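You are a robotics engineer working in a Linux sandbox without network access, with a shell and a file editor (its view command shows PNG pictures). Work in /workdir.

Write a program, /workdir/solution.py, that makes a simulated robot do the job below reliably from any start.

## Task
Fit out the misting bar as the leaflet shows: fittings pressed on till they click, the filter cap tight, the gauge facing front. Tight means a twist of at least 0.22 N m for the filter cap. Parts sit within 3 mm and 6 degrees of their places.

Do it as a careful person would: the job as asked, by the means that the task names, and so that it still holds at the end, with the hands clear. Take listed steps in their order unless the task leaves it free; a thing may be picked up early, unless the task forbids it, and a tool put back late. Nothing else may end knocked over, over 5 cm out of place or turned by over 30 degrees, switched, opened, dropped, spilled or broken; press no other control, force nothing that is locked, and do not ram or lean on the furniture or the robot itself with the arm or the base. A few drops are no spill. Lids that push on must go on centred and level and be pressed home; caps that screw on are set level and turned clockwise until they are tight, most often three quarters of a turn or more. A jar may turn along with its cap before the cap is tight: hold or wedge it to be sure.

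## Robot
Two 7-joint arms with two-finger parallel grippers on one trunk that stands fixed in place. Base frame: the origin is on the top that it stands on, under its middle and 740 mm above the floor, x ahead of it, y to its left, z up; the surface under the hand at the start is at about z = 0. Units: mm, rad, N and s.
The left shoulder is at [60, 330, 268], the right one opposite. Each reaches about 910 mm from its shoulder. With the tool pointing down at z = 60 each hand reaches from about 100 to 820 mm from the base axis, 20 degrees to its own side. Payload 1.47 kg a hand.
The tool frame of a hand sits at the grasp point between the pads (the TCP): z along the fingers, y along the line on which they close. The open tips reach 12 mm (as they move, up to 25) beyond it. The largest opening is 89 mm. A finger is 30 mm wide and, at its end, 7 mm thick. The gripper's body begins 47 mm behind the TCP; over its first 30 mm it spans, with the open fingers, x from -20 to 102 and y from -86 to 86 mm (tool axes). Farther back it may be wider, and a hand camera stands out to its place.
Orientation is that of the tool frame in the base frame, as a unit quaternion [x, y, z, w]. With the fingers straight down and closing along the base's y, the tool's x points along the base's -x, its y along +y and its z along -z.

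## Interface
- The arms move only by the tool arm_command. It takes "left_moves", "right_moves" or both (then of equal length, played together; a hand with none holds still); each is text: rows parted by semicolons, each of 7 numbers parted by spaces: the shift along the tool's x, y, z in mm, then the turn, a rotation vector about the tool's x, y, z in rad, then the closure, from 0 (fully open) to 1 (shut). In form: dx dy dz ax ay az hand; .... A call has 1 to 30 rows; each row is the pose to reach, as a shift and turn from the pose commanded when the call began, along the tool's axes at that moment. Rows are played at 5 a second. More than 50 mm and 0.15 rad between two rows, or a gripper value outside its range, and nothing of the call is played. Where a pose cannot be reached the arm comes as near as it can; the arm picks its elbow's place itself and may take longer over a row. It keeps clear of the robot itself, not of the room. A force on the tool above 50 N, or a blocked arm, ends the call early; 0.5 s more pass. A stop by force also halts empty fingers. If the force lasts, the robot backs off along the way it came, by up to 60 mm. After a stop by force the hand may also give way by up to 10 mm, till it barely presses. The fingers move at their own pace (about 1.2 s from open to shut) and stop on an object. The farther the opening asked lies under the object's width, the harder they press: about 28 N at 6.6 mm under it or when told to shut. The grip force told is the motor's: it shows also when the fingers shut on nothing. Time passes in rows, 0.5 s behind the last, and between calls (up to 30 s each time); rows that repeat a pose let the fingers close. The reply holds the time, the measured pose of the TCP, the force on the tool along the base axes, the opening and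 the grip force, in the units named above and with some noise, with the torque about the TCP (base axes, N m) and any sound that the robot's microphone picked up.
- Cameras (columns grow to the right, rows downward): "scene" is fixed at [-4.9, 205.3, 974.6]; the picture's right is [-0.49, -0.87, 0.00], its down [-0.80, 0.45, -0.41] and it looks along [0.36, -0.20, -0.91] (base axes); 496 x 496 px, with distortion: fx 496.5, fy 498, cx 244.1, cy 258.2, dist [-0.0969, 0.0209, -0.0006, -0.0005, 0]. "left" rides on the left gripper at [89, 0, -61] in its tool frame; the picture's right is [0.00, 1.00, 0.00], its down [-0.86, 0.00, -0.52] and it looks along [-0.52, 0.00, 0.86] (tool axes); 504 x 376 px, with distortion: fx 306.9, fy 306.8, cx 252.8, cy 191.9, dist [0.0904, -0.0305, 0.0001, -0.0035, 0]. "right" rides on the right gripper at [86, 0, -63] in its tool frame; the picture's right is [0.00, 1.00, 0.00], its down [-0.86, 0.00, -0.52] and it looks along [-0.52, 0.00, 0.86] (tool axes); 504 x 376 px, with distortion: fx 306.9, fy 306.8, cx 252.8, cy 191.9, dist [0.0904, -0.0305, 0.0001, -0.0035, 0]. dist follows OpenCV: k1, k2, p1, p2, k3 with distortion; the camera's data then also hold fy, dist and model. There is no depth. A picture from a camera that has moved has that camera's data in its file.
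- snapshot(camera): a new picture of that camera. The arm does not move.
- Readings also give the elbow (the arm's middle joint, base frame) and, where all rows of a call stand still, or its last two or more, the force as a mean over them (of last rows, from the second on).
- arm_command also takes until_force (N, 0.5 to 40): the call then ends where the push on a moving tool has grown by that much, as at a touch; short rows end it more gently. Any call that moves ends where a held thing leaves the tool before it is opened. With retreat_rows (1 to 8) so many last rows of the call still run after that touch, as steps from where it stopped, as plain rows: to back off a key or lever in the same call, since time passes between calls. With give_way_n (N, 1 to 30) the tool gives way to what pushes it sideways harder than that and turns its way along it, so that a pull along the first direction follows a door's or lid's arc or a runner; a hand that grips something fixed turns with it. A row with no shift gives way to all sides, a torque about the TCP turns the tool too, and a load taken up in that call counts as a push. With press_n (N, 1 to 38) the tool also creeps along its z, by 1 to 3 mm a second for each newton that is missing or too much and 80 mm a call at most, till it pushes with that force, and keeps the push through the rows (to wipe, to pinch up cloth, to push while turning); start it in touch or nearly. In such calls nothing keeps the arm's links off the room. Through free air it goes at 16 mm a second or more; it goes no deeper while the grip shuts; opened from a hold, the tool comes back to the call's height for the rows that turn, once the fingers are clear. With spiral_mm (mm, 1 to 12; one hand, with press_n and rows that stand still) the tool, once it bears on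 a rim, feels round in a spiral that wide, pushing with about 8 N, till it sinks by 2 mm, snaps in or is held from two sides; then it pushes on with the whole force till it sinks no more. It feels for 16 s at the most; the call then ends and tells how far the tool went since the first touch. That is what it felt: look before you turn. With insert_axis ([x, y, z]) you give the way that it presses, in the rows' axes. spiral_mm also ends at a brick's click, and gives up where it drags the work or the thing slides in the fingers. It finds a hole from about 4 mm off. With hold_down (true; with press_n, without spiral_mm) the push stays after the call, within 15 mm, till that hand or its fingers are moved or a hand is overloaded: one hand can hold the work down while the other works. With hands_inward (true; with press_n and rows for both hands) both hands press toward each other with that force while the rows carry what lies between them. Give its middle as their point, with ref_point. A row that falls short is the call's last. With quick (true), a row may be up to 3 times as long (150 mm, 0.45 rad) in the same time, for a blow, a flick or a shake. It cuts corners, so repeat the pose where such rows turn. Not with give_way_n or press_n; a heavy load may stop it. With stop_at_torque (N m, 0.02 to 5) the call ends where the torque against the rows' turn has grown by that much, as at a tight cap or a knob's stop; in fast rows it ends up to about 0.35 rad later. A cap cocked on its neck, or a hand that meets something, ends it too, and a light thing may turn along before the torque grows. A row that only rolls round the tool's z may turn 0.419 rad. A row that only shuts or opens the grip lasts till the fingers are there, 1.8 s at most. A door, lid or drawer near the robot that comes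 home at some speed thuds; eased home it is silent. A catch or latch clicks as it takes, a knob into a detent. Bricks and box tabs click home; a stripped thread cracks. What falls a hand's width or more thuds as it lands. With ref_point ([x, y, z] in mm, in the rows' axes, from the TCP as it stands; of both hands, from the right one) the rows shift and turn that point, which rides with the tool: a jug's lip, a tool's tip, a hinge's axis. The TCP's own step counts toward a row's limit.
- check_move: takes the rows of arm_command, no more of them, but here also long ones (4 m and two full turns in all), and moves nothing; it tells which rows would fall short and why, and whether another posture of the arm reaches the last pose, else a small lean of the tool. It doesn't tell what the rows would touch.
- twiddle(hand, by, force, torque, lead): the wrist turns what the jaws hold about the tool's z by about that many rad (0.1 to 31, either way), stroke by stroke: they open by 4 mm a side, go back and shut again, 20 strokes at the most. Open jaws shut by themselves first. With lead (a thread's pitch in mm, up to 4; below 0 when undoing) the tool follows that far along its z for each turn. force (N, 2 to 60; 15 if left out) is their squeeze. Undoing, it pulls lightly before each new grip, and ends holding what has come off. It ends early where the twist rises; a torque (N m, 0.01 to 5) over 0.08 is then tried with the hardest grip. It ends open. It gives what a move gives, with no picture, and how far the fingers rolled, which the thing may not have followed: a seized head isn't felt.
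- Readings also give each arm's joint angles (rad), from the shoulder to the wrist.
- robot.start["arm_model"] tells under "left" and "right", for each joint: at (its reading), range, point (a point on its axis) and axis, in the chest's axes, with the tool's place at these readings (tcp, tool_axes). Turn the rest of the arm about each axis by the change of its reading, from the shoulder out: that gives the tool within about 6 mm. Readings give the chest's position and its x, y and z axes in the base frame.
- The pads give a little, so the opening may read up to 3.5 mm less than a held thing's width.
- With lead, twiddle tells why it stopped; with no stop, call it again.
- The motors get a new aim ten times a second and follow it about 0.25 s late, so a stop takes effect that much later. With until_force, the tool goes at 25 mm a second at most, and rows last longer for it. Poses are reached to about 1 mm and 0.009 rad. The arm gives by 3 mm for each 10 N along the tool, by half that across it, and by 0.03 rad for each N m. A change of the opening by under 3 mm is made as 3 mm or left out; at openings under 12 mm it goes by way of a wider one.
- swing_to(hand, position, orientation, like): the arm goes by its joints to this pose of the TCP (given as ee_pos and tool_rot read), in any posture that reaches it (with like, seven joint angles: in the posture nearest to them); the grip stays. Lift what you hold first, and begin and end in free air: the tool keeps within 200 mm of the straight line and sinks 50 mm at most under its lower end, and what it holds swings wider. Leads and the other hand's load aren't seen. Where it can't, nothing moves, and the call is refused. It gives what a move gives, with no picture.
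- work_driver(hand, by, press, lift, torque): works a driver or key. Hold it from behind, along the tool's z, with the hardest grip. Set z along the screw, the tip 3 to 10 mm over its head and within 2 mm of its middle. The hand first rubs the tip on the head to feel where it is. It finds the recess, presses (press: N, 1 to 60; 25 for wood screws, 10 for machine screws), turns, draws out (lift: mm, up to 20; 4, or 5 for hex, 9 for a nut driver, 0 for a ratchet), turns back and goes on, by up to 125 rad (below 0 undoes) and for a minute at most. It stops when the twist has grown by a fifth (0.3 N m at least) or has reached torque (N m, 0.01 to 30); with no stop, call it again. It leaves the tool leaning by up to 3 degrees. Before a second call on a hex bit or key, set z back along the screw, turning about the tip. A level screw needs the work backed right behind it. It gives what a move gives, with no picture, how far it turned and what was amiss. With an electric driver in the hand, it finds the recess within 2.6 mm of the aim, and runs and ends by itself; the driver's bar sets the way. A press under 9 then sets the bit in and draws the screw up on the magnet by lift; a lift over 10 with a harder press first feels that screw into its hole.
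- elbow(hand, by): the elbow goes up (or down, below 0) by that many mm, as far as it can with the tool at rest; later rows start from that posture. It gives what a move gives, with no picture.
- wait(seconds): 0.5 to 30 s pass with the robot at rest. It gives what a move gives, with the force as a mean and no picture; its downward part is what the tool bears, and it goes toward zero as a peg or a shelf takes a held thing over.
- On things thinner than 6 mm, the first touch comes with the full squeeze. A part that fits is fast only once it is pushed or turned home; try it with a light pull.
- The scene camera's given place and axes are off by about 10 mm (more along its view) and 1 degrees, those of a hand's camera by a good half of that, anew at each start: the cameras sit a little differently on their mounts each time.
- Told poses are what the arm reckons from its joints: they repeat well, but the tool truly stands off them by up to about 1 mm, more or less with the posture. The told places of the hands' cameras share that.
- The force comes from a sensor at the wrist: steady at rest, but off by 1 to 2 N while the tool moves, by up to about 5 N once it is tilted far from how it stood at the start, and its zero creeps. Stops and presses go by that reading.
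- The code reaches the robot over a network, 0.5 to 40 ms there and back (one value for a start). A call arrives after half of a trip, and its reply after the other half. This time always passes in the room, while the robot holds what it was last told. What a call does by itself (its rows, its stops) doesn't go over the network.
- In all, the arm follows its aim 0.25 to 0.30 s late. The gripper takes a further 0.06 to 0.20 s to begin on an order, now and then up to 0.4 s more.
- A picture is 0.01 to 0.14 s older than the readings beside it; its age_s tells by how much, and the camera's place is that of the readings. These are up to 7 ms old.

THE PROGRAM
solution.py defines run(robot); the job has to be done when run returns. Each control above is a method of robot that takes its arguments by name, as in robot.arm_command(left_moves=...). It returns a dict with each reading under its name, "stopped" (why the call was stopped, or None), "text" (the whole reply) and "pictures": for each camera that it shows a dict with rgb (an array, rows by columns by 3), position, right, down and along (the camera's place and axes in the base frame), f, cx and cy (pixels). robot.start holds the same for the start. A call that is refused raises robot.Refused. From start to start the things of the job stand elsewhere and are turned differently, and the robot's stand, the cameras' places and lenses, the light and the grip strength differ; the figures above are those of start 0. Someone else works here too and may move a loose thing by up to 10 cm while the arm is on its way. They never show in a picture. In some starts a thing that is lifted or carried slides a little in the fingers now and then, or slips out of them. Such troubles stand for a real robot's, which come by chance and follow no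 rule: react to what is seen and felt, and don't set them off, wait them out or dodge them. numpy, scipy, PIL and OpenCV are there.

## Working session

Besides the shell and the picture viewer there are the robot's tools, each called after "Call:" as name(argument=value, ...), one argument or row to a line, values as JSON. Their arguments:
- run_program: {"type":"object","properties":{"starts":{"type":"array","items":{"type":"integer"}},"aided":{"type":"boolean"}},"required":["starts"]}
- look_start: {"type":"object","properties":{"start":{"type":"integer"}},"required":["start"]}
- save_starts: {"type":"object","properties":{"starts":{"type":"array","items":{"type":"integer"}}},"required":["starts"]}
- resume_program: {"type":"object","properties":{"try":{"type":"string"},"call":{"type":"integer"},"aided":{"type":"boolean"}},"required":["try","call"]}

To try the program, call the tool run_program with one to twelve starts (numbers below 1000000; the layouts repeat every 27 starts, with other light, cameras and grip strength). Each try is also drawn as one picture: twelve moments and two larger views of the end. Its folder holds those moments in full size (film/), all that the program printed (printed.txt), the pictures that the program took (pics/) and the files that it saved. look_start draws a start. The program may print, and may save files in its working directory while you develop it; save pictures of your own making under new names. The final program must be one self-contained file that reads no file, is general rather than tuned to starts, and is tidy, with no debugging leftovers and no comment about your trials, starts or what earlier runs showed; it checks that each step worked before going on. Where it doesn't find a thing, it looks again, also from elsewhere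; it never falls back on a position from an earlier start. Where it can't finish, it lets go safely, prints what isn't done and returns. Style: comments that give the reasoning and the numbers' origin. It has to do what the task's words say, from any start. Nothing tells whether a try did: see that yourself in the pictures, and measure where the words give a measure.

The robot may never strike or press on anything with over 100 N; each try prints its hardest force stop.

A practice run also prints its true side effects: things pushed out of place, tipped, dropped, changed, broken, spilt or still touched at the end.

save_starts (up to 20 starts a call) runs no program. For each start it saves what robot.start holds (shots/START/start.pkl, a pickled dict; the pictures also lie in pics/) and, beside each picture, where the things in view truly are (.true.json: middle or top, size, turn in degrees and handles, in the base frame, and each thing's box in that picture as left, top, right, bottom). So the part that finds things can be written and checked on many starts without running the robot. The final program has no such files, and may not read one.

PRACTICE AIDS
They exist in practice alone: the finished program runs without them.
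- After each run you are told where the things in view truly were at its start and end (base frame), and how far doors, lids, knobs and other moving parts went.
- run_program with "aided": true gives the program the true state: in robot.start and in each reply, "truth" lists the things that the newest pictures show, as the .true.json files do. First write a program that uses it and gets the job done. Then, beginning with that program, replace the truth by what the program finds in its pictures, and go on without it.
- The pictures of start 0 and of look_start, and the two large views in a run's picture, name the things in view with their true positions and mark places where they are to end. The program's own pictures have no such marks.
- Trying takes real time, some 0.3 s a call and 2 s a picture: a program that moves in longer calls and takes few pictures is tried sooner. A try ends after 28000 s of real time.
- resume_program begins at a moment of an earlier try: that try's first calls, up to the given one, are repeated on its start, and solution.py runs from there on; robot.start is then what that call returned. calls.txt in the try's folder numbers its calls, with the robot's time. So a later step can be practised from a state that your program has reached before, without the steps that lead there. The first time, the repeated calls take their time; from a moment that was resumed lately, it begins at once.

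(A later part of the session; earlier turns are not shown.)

View /workdir/view/a.png

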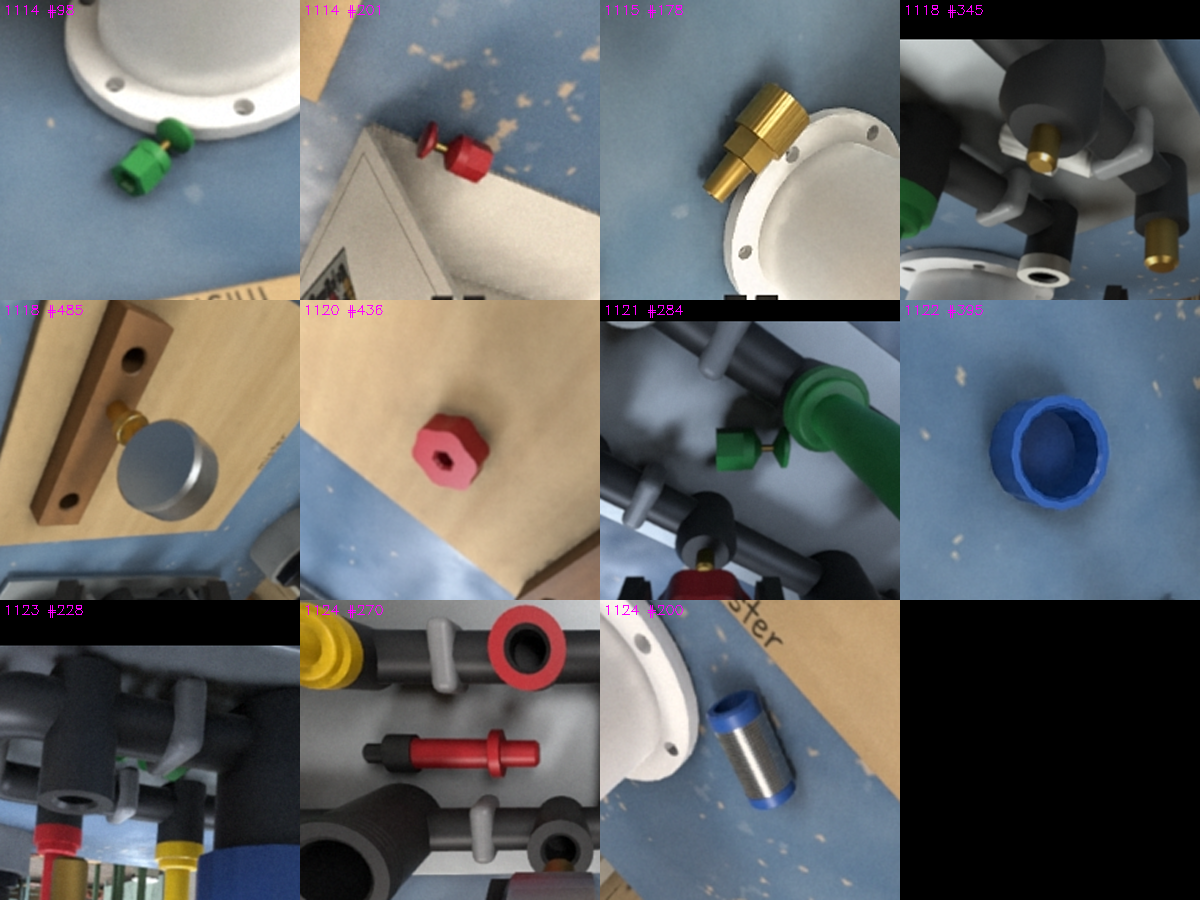

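```bash
cd /workdir && cat src/b_kit.py
```

```text
# --------------------------------------------------------------------------------------
# The things of the job, built from convex pieces. Sizes are the kit's, in mm, measured in
# calibrated pictures. A part's z runs from its foot (the end that goes on) to its top.
# --------------------------------------------------------------------------------------

COLOURS = ["red", "yellow", "green", "blue", "white", "brass", "metal", "steel", "black", "wood", "rack", "table", "none"]
RANDOM = np.random.default_rng(0)
SIDES = 24  # a round piece's facets: they stray from the circle by under 1 % of its radius


class Piece:
    """A convex solid between two polygons, with points along its edges."""

    def __init__(self, colour, lower, upper, spacing):
        self.colour, self.spacing, count = colour, spacing, len(lower)
        self.corners = np.vstack([lower, upper])
        self.middle = self.corners.mean(0)
        after = np.roll(np.arange(count), -1)
        end = np.cross(lower[1] - lower[0], lower[2] - lower[1])
        normals = unit(np.vstack([np.cross(lower[after] - lower, upper - lower), end, end]))
        anchors = np.vstack([lower, lower[0], upper[0]])
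        normals *= np.sign(dot(normals, anchors - self.middle))[:, None]
        self.planes = np.column_stack([normals, -dot(normals, anchors)])
        self.volume = cv2.contourArea(np.float32((lower - lower[0]) @ np.linalg.svd(end[None])[2][1:].T)) * length(upper.mean(0) - lower.mean(0))
        side = np.arange(count)
        start, stop = np.vstack([lower, upper, lower]), np.vstack([lower[after], upper[after], upper])
        faces = np.column_stack([np.tile(side, 3), np.r_[[count] * count, [count + 1] * count, (side - 1) % count]])
        shares = np.maximum(1, np.round(length(stop - start) / spacing)).astype(int)
        edge = np.repeat(np.arange(len(shares)), shares)
        along = np.concatenate([(np.arange(n) + 0.5) / n for n in shares])
        self.points = start[edge] + (stop - start)[edge] * along[:, None]
        self.tangents, self.normals = unit(stop - start)[edge], normals[faces[edge]]

    def moved(self, frame):
        return Piece(self.colour, *np.split(carry(frame, self.corners), 2), self.spacing)


def drum(colour, z0, z1, r0, r1=None, frame=pose(), sides=SIDES):
    ring = np.column_stack([np.sin(circle(sides)), np.cos(circle(sides)), np.zeros(sides)])
    ends = [carry(frame, ring * r + UP * z) for z, r in ((z0, r0), (z1, r1 or r0))]
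    return Piece(colour, *ends, spacing=2.0)


def block(colour, low, high, frame=pose()):
    corners = carry(frame, box_corners(low, high))
    return Piece(colour, corners[[0, 4, 6, 2]], corners[[1, 5, 7, 3]], spacing=8.0)


class Shape:
    """Pieces for the cameras; balls (x, y, z, radius) and slabs for keeping clear."""

    def __init__(self, pieces, balls=(), slabs=()):
        self.pieces, self.slabs = list(pieces), list(slabs)
        self.balls = np.reshape(balls, (-1, 4))
        self.colours = np.array([p.colour for p in pieces])
        self.owner = np.concatenate([[k] * len(p.points) for k, p in enumerate(pieces)])
        self.points, self.tangents, self.normals = (
            np.concatenate([getattr(p, name) for p in pieces]) for name in ("points", "tangents", "normals"))
        self.planes = np.array([np.resize(p.planes, (SIDES + 2, 4)) for p in pieces])
        self.middles = np.array([p.middle for p in pieces])
        self.radii = np.array([length(p.corners - p.middle).max() for p in pieces])
        self.corners = np.vstack([p.corners for p in pieces])
        self.middle = (self.corners.min(0) + self.corners.max(0)) / 2

    def joined(self, other, frame):
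        """This shape with another one fixed to it in a pose."""
        return Shape(self.pieces + [p.moved(frame) for p in other.pieces], [*self.balls, *moved_balls(frame, other.balls)], self.slabs)

    def rests(self):
        """The directions that point down when the shape rests on a level surface: those in
        which its centre of mass lies over a face of its hull. Spigots are thin-walled."""
        masses = [p.volume * (0.5 if np.isclose(p.corners[:, 0].max(), SPIGOT_RADIUS) else 1) for p in self.pieces]
        centre, planes = np.average(self.middles, 0, masses), ConvexHull(self.corners).equations
        feet = centre - planes[:, :3] * (planes @ np.r_[centre, 1])[:, None]
        return planes[(feet @ planes[:, :3].T + planes[:, 3]).max(1) < 1e-3, :3]

    def depth(self, points):
        """For each point and piece, how far inside the piece it lies (below zero: outside)."""
        return -(self.planes[..., :3] @ points.T + self.planes[..., 3:]).max(1).T

    def spots(self, count):
        """Random points inside the coloured pieces, and as many in a shell round them."""
        coloured = [p for p in self.pieces if p.colour not in ("none", "steel") and p.volume > 30]
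        shares = np.sqrt([p.volume for p in coloured])
        inside, shell = [], []
        for piece, share in zip(coloured, np.ceil(count * shares / shares.sum()).astype(int)):
            ends = RANDOM.choice(piece.points, (2, 8 * share))
            points = ends[0] + (ends[1] - ends[0]) * RANDOM.uniform(0.1, 0.3, (8 * share, 1))
            inside += [(*p, COLOURS.index(piece.colour)) for p in points[(self.depth(points) > 0.1).sum(1) < 2][:share]]
            out = unit(ends[0] - piece.middle)
            points = ends[0] + out * max(6, 0.1 * length(piece.corners - piece.middle).max())
            shell += [(*p, COLOURS.index(piece.colour)) for p in points[self.depth(points).max(1) < -3][:share]]
        return np.array(inside), np.array(shell)


def rod(start, stop, radius):
    """Balls in a row, close enough to stand for a rod."""
    count = 2 + int(length(np.subtract(stop, start)) / max(0.8 * radius, 4))
    return [(*p, radius) for p in np.linspace(start, stop, count)]


def hoop(frame, radius, thickness):
    """Balls round the rim of a disc and one in its middle."""
    ring = np.column_stack([np.sin(circle(12)), np.cos(circle(12)), np.zeros(12)]) * (radius - thickness)
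    return [(*p, thickness) for p in carry(frame, np.vstack([ring, [0, 0, 0]]))]


def slab(colour, low, high, frame=pose()):
    """A block that is kept clear of as a whole and, with balls of no size, by its edges."""
    piece = block(colour, low, high, frame)
    upper = piece.points[carry(inverse(frame), piece.points)[:, 2] > high[2] - 0.01]
    return piece, [(*p, 0) for p in upper], (frame, np.array(low, float), np.array(high, float))


def turned(profile):
    """A lathe-turned part from its sections (colour, from z, to z, radius[, upper radius])."""
    balls = []
    for _, z0, z1, *radii in profile:
        r = max(radii)
        if z1 - z0 < 1:
            continue
        if r > 11:
            balls += [b for z in np.linspace(min(z0 + 4, z1 - 4), z1 - 4, 1 + int((z1 - z0) / 10)) for b in hoop(pose(UP * z), r + 0.5, 5)]
        else:
            inset = min(0.5 * r, (z1 - z0) / 2)
            balls += rod(UP * (z0 + inset), UP * (z1 - inset), r + 0.3)
    return Shape([drum(*section) for section in profile], balls)


RISERS = {"green": 126, "yellow": 101, "red": 76}
SPIGOT_RADIUS = 5.7


def riser_profile(colour, tall):
    return [(colour, 0, 16, SPIGOT_RADIUS), (colour, 16, 20, 10.3), (colour, 20, tall - 24, 6.4),
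            ("black", tall - 24, tall - 11, 8.3), ("black", tall - 11, tall, 4.3)]


def nozzle_profile(colour):
    # The hexagon at the foot counts as round, midway between its flats and its corners.
    return [(colour, 0, 11.5, 8.9), (colour, 11.5, 17, 8.5), (colour, 17, 20.5, 8.5, 3), ("none", 20.5, 26, 1.3),
            (colour, 26, 30, 2, 8.5), (colour, 30, 32, 8.5)]


STOPPER = [("white", 0, 16, SPIGOT_RADIUS), ("white", 16, 21, 10.3), ("white", 21, 37, 7.5)]
SCREEN = [("black", -0.05, 0.5, 8), ("blue", 0, 6, 12), ("steel", 6, 44, 11.5), ("blue", 44, 50, 12), ("black", 49.5, 50.05, 8)]
CAP = [("blue", 0, 23.5, 24.2), ("blue", 23.5, 26, 24.2, 22)]
COUPLING = [("brass", 0, 22, 13.2), ("brass", 22, 34, 9.9), ("brass", 34, 54, 6.5, 5.5)]
GAUGE_STEM = [("brass", 0, 16, SPIGOT_RADIUS), ("brass", 16, 20, 8.5), ("brass", 20, 30, 6)]
DIAL = pose(UP * 51) @ turn(X, 90 * DEG)  # its z looks out of the face, along the gauge's -y


def gauge_shape():
    stem = turned(GAUGE_STEM)
    dial = [drum(*section, 21, frame=DIAL) for section in (("metal", -10, -9), ("steel", -9, 9), ("metal", 9, 10))]
    balls = [b for z in (-5.5, 5.5) for b in hoop(DIAL @ pose(UP * z), 21.5, 5.5)]
    return Shape(stem.pieces + dial, [*stem.balls, *balls])


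def tap_shape():
    # Six lobes, two of them along y, as in the leaflet's view from above.
    return Shape([drum("red", 0, 13, 17, sides=6), drum("red", 13, 16, 17, 14.5, sides=6)], hoop(pose(UP * 8), 17.5, 8.5))


# The stand's frame: the middle of its plate, x toward the bend, the front toward -y.
ROW = 36.0
RING_TOP = 52.3
RINGS = {"white": -120.0, "green": -50.0, "yellow": 20.0, "red": 90.0}
INLET, TAP_STEM, HOUSING, GAUGE_SOCKET = -120.0, -55.0, 25.0, 100.0


def stand_shape():
    plate, balls, plate_slab = slab("none", (-150, -65, 0), (150, 65, 4))
    posts = [(x, ROW, section) for colour, x in RINGS.items() for section in (
        ("none", 12, 44, 12), (colour, 44, RING_TOP, 12.85), ("black", RING_TOP - 0.3, RING_TOP + 0.02, 7.6))]
    posts += [(INLET, -ROW, ("none", 12, 44, 12)), (INLET, -ROW, ("brass", 44, 62, 6.9)),
              (TAP_STEM, -ROW, ("none", 12, 46, 14)), (TAP_STEM, -ROW, ("brass", 46, 57.5, 3.6)),
              (HOUSING, -ROW, ("none", 12, 74, 18.5)), (GAUGE_SOCKET, -ROW, ("none", 12, RING_TOP, 13))]
    pieces = [plate]
    for x, y, section in posts:
        pieces.append(drum(*section, frame=pose((x, y, 0))))
        balls += [(x + u, y + v, z, r) for u, v, z, r in turned([section]).balls]
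    for start, stop in (((-120, ROW), (135, ROW)), ((-120, -ROW), (135, -ROW)), ((135, -ROW), (135, ROW))):
        run = np.subtract(stop, start)
        pieces.append(drum("none", 0, length(run), 10, frame=pose((*start, 22)) @ turn(UP, heading(run)) @ turn(Y, 90 * DEG)))
        balls += rod((*start, 22), (*stop, 22), 14)  # the pipe with its clips
    return Shape(pieces, balls, [plate_slab])


BOARD_TOP, RACK_TOP, RACK_LENGTHS = 8.5, 26.3, (160, 130)
RACK_HOLES = [(80, y, RACK_TOP) for y in (-60, 0, 60, -45, 45)]  # of the long rack and of the short one


def board_shape(rack_length):
    """A board with the rack along its +x side."""
    parts = [slab("wood", (-120, -100, 0), (120, 100, BOARD_TOP)), slab("rack", (66, -rack_length / 2, BOARD_TOP), (94, rack_length / 2, RACK_TOP))]
    return Shape([p[0] for p in parts], parts[0][1] + parts[1][1], [p[2] for p in parts])


def leaflet_shape():
    """A tent of card: the origin in the middle of its front edge, leaning back toward +x."""
    gable = np.array([(0., 0, 0), (193, 0, 0), (172, 0, 265)])
    _, balls, behind_sheet = slab("none", (0, -210, -170), (316, 210, 0), turn(Y, -57 * DEG))
    return Shape([Piece("metal", gable - 210 * Y, gable + 210 * Y, spacing=8.0)], balls, [behind_sheet])


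class Thing:
    """A shape and where it stands, once that is known. A search for it starts from its
    `marks`: patches of some colour and width at some height over the table."""

    flat, squat, spigot = True, False, 0.0

    def __init__(self, name, shape, marks, yaws=circle(12), reaches=(12, 8, 5, 3)):
        self.name, self.marks, self.yaws, self.pose = name, marks, yaws, None
        self.reaches = reaches  # how many pixels off its edges are looked for, from the first fit to the last
        self.whereabouts = None  # where to look first when its pose is unknown
        self.reshape(shape)

    def reshape(self, shape):
        self.shape = shape
        self.inside, self.shell = shape.spots(240 if self.flat else 60) if self.marks else (None, None)

    @property
    def middle(self):
        return carry(self.pose, self.shape.middle)


class Part(Thing):
    """A loose part. It may lie, lean or stand, on the table, on a board or in a rack."""

    flat = False

    def __init__(self, name, shape, colour, width, heights=(13, 30), more=()):
        super().__init__(name, shape, [(colour, width, height) for height in heights] + list(more), reaches=(6, 4, 3, 2))
        self.spigot = 16.0 if name in ("gauge", "stopper") or "riser" in name else 0.0
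        # The turns about its axis that leave it the same, and those at which the pads may
        # close on it: the gauge has its faces and its rim.
        self.twins = turn(UP, circle({"gauge": 1, "tap": 6}.get(name, 24)))
        self.rolls = circle(4 if name == "gauge" else 1)
        if name == "screen":  # its two ends are alike
            self.twins = np.concatenate([self.twins, about(shape.middle, np.r_[0, 0, 0, np.pi * X]) @ self.twins])
        self.squat = name in ("cap", "tap")  # these lie on their foot
        self.rests = shape.rests()
        self.mounted = None  # its pose on the stand, while it is there but not yet fast
        self.holds = []


def make_things():
    stand = Thing("stand", stand_shape(), [("green", 22, 50)])
    boards = [Thing("board", board_shape(rack_length), [("wood", 150, 5)]) for rack_length in RACK_LENGTHS]
    leaflet = Thing("leaflet", leaflet_shape(), [("metal", 200, 60)], np.linspace(-0.5, 0.5, 7), (40, 24, 12, 8, 5, 3))  # it faces its reader
    parts = [Part(f"{c} riser", turned(riser_profile(c, tall)), c, 16, (15, 50)) for c, tall in RISERS.items()]
    parts += [Part("cap", turned(CAP), "blue", 45, (30,)), Part("tap", tap_shape(), "red", 30, (15,)),
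              Part("coupling", turned(COUPLING), "brass", 24, (17,)),
              Part("gauge", gauge_shape(), "brass", 14, (15, 33), [("metal", 30, 62)]),
              Part("screen", turned(SCREEN), "blue", 16, (16, 50, 58))]
    parts += [Part(f"{c} nozzle", turned(nozzle_profile(c)), c, 18, (14,)) for c in RISERS]
    parts += [Part("stopper", turned(STOPPER), "white", 18, (15,))]
    return stand, boards, leaflet, parts
```

```bash
cd /workdir
awk '/fit_out\(stopper/{p=1} p{print} /Lost/{if(p){exit}}' runs/046_start1118/trace.txt | grep -E "take\(|Slipped|STOP|find ->|bring_over\(|spot ->" | sed -E 's/ q\[[^]]*\]//; s/ c +[0-9]+ +/ /' | cut -c1-140 | head -24; sed -n 75,250p src/c_vision.py
```

```text
 747 t1559.3 take(stopper, <l c2.1 phi105 lean23u w11 o34 h1.7>)
 762 t1621.8 bring_over(., 23.65)
 767 t1637.4 . arm_c l n18 {'until_force': 4} p[343.3 287.6 34.3] f[0.0 1.0 0.2] tz0.05 g11.5 STOP stopped in row 8 (left hand): the force o
 777 t1650.7 find -> None err[-1.0 -1.2 -0.5] tilt 99.8/99 at[350 264 10]
 777 t1650.7 take(stopper, <l c7.7 phi45 lean55u w16 o27 h3.9>)
 787 t1672.5 bring_over(., 72.30, stand)
 788 t1673.2 . swing l n1  p[363.6 242.9 242.6] f[0.3 2.2 0.8] tz0.19 g0.0 STOP stopped (left hand): the held thing left the tool; the comma
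 789 t1674.7 bring_over XX Slipped: the stopper slipped out
 789 t1674.7 insert XX Slipped: the stopper slipped out
 789 t1674.7 mount XX Slipped: the stopper slipped out
 797 t1682.8 spot -> True err[-0.0 -0.4 -0.2] tilt 99.8/99 at[422 137 11]
 805 t1695.4 spot -> True err[-0.0 -0.3 -0.1] tilt 99.8/99 at[422 137 11]
 805 t1695.4 find -> None err[-0.0 -0.3 -0.1] tilt 99.8/99 at[422 137 11]
 805 t1695.4 take(stopper, <r c2.3 phi105 lean9u w15 o34 h2.0>)
 819 t1753.7 bring_over(., 23.65)
 824 t1769.5 . arm_c r n18 {'until_force': 4} p[359.5 247.9 30.8] f[-0.5 -0.6 1.3] tz0.00 g16.1 STOP stopped in row 8 (right hand): the forc
 838 t1795.8 find -> None err[-1.0 -0.7 -0.5] tilt 99.8/99 at[351 264 10]
 838 t1795.8 take(stopper, <r c2.5 phi105 lean9u w11 o34 h1.4>)
 852 t1855.4 bring_over(., 23.65)
 857 t1867.1 . arm_c r n18 {'until_force': 4} p[335.1 281.1 31.5] f[-0.6 -0.5 1.1] tz0.00 g11.5 STOP stopped in row 8 (right hand): the forc
 871 t1891.4 find -> None err[-0.3 -0.5 -0.4] tilt 99.8/99 at[348 261 11]
 871 t1891.4 take(stopper, <l c13.6 phi90 lean12d w21 o27 h3.0>)
 881 t1916.0 bring_over(., 72.30, stand)
 883 t1921.9 . swing l n1  p[8.6 179.6 117.4] f[0.8 0.5 3.1] tz-0.03 g0.0 STOP stopped (left hand): the held thing left the tool; the comman
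        for piece in worker.part.shape.pieces if worker.part else ():
            self.cover(self.open, carry(self.tool @ worker.grasp, swollen(piece.corners, 2)))

    @property
    def camera(self):
        return self.told @ self.hand.correction

    @property
    def eye(self):
        return self.camera[:3, 3]

    def project(self, points):
        local = carry(inverse(self.camera), points)
        # Points far outside the field of view are held at its rim, where the lens model still holds.
        flat = np.clip(local[..., :2] / np.maximum(local[..., 2:], 1e-3), -1.3, 1.3)
        x, y = flat[..., 0], flat[..., 1]
        k1, k2, p1, p2, k3 = self.lens
        square = x * x + y * y
        radial = 1 + square * (k1 + square * (k2 + square * k3))
        bent = np.stack([x * radial + 2 * p1 * x * y + p2 * (square + 2 * x * x),
                         y * radial + 2 * p2 * x * y + p1 * (square + 2 * y * y)], -1)
        return bent * self.focal + self.centre

    def cover(self, image, corners):
        """Blanks the outline of a convex solid."""
        if carry(inverse(self.camera), corners)[:, 2].min() > 5:
            cv2.fillConvexPoly(image, cv2.convexHull(np.int32(np.round(self.project(corners)))), 0)

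    def without(self, others):
        """This view, less the pixels that other things account for, save those that a part may lie on."""
        view = copy.copy(self)
        view.open = self.open.copy()
        for other in others:
            for piece in (piece for piece in other.shape.pieces if not other.flat or piece.corners[:, 2].max() > RACK_TOP):
                self.cover(view.open, carry(other.pose, piece.corners))
        return view

    def of_load(self, part, stand, others):
        """This view in the worker's tool frame, for the part that it holds; None if the stand
        doesn't show. The camera is put where the stand in this very picture says it is, which
        takes out the errors of both arms. Whatever else has the part's colour is left out."""
        seen = fit([self], stand.shape, stand.pose, SIGHTED, others)
        if agreement([self], stand.shape, seen, others)[0] < MATCHED:
            return None
        view, alike = copy.copy(self), set(part.shape.colours) - {"black", "none"}
        view.open, view.told = self.past_fingers.copy(), stand.pose @ inverse(seen) @ self.told
        for other in (stand, *others):
            for piece in (piece for piece in other.shape.pieces if piece.colour in alike):
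                view.cover(view.open, carry(other.pose, swollen(piece.corners, 1.5)))
        view.told = inverse(self.tool) @ view.told
        return view

    def colour_at(self, colours, pixels):
        """Membership of each pixel (nearest look-up) in its colour, and whether it is in view."""
        rows, columns = self.open.shape
        u = np.clip(pixels[..., 0] + 0.5, 0, columns - 1).astype(int)
        v = np.clip(pixels[..., 1] + 0.5, 0, rows - 1).astype(int)
        return self.maps[colours, v, u] / 255, self.open[v, u] > 0


def struck(shape, eye, points, reach, colours=None):
    """Whether the line from the eye through each point, `reach` times as long, meets a piece
    (of the point's colour, if colours are given). All in the shape's frame."""
    rays = (points - eye) * reach
    towards = shape.middles - eye
    along = np.clip(rays @ towards.T / dot(rays, rays)[:, None], 0, 1)
    near = dot(towards, towards) - 2 * along * (rays @ towards.T) + along ** 2 * dot(rays, rays)[:, None] < shape.radii ** 2
    ray, piece = np.nonzero(near if colours is None else near & (colours[:, None] == shape.colours))
    height = (shape.planes[..., :3] @ eye + shape.planes[..., 3])[piece]
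    rate = (shape.planes[piece, :, :3] @ rays[ray, :, None])[..., 0]
    share = -height / np.where(np.abs(rate) < 1e-9, 1e-9, rate)
    enter = np.where(rate < -1e-9, share, 0).max(1, initial=0)
    leave = np.where(rate >= -1e-9, share, 1).min(1, initial=1)
    result = np.zeros(len(points), bool)
    result[ray[enter < leave]] = True
    return result


class Outline:
    """The points of a shape's outline that a view shows, with the way out of it at each."""

    def __init__(self, view, shape, frame, others=()):
        self.view = view
        eye = carry(inverse(frame), view.eye)
        sight = shape.points - eye
        facing = dot(shape.normals, sight[:, None])
        colours = shape.colours[shape.owner]
        rim = np.flatnonzero((facing[:, 0] * facing[:, 1] < 0) & (colours != "none"))
        points, colours = shape.points[rim], colours[rim]
        out = unit(np.cross(shape.tangents[rim], sight[rim]))
        out *= np.sign(dot(out, shape.normals[rim].sum(1)))[:, None]
        # A point counts if nothing hides it, and if no piece of its own colour lies beside it.
        lifted = points + 0.1 * out - 0.4 * unit(sight[rim])
        beside = points + out * length(sight[rim])[:, None] * 1.5 / view.focal[0]
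        shown = ~struck(shape, eye, lifted, 1) & ~struck(shape, eye, beside, 2, colours)
        self.whole = shown.sum()
        for other in others:
            into = inverse(other.pose)
            shown &= ~struck(other.shape, carry(into, view.eye), carry(into @ frame, lifted), 0.99)
        shown &= view.colour_at(0, view.project(carry(frame, points)))[1]
        self.points, self.out = points[shown], out[shown]
        self.colours = np.array([COLOURS.index(c) for c in colours[shown]], int)
        self.pieces = shape.owner[rim][shown]

    def match(self, frame, reach):
        """Searches `reach` pixels in and out for the edge at which each point's colour ends.
        Returns the points, their pixels per mm of motion, the edges' offsets and their clarity."""
        view = self.view
        points, out = carry(frame, self.points), self.out @ frame[:3, :3].T
        pixels = view.project(points)
        way = view.project(points + 0.1 * out) - pixels
        offsets = np.arange(-reach - 2, reach + 2.1, 0.5)
        line = pixels[:, None] + unit(way)[:, None] * offsets[:, None]
        member = np.zeros(line.shape[:2], np.float32)
        for colour in np.unique(self.colours):
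            member[self.colours == colour] = sample(view.maps[colour], line[self.colours == colour]) / 255
        rgb, in_view = sample(view.rgb, line), sample(view.open, line) > 250
        # The colour must end within 2 px of the edge; the picture's own slope then places it finely.
        ending = np.maximum(member[:, :-8] - member[:, 8:], 0) * (in_view[:, :-8] & in_view[:, 8:])
        slope = length(rgb[:, 6:-2] - rgb[:, 2:-6])
        offsets = offsets[4:-4]
        rating = ending * np.sqrt(slope) * np.exp(-0.5 * (offsets / reach) ** 2)
        best, row = rating.argmax(1), np.arange(len(points))
        near = np.abs(offsets - offsets[best, None]) <= 1.5
        peak = np.maximum(slope - 0.7 * (slope * near).max(1, keepdims=True), 0) * near + 1e-6 * near
        clarity = ending[row, best] * ramp(slope[row, best], 4, 14)
        return points, out * 10 * length(way)[:, None], peak @ offsets / peak.sum(1), clarity


FREE = np.array([8, 8, 8, 0.4, 0.4, 0.4])  # how far a first guess may be off: mm and rad, along the base axes
RESTING = np.array([8, 8, 0.2, 1e-3, 1e-3, 0.4])  # the same for a part that rests on a level surface
FLAT = np.array([15, 15, 1e-3, 1e-6, 1e-6, 0.1])  # and for a large thing that stands flat on the table
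SIGHTED = np.array([2, 2, 1, 0.003, 0.003, 0.006])  # how far a known thing may seem off through an arm's own errors
IN_HAND = np.array([3, 1.2, 3, 0.04, 0.1, 0.04])  # a part between the pads, along the tool's axes
MATCHED = 0.24  # the least agreement of a thing that is there; an empty place matches about 0.1 by chance


def outlines(views, shape, frame, others=()):
    found = [Outline(view, shape, frame, others) for view in views]
    return [o for o in found if len(o.points) >= 6]


def edge_equations(outline, frame, reach, pivot):
    """The weighted rows that tie a small motion about the pivot to the edges found."""
    points, rate, offset, clarity = outline.match(frame, reach)
    weight = np.sqrt(clarity / (1 + (offset / (0.35 * reach)) ** 2))
    # The errors of one picture go together, so its points count as 30 at the most.
    weight *= np.sqrt(min(1, 30 / len(points))) / 0.4
    return np.hstack([rate, np.cross(points - pivot, rate)]) * weight[:, None], offset * weight


def fit(views, shape, frame, spread=FREE, others=(), reaches=(6, 4, 3, 2)):
    """Moves a shape till its outline lies on the edges (Gauss-Newton). `spread` tells how
    far it is likely to be from the pose given."""
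    moved = np.zeros(6)
    for reach in reaches:
        seen = outlines(views, shape, frame, others)
        for _ in range(2 if seen else 0):
            pivot = carry(frame, shape.middle)
            rows, offsets = (np.concatenate(part) for part in zip(*(edge_equations(o, frame, reach, pivot) for o in seen)))
            rows = rows * spread
            step = np.linalg.solve(rows.T @ rows + np.eye(6), rows.T @ offsets - moved)
            moved += step
            frame = about(pivot, spread * step) @ frame
    return frame


def agreement(views, shape, frame, others=()):
    """The share of a shape's visible outline that lies on an edge of the right colour, and
    how many whole outlines the pictures show between them."""
    shares, weights = [], []
    for outline in outlines(views, shape, frame, others):
        _, _, offset, clarity = outline.match(frame, 3)
        # Bare steel often mirrors what lies beside it, so a missing edge there says little.
        trust = np.where(outline.colours == COLOURS.index("steel"), 0.3, 1)
        shares.append(np.average(np.sqrt(clarity) * np.exp(-0.5 * (offset / 1.2) ** 2), weights=trust))
```

```bash
cd /workdir; ls; wc -l src/*; cat tools/build.sh
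```

```text
__pycache__
data
exp
final_042.py
pics
runs
shots
solution.py
src
src_ctx10
src_ctx11
src_ctx12
src_ctx3
src_ctx4
src_ctx5
src_ctx7
src_ctx8
src_ctx9
start0
tools
view
   177 src/a_geometry.py
   261 src/b_kit.py
   516 src/c_vision.py
   273 src/d_space.py
   275 src/e_hand.py
   275 src/f_bench.py
   210 src/g_plan.py
   550 src/h_job.py
  2537 total
#!/bin/bash
cd /workdir
if [ "$1" = final ]; then cat src/[a-z]_*.py > solution.py; else shift; cat src/[a-z]_*.py "$@" tools/hook.py > solution.py; fi
python3 -m py_compile solution.py && wc -l solution.py
```

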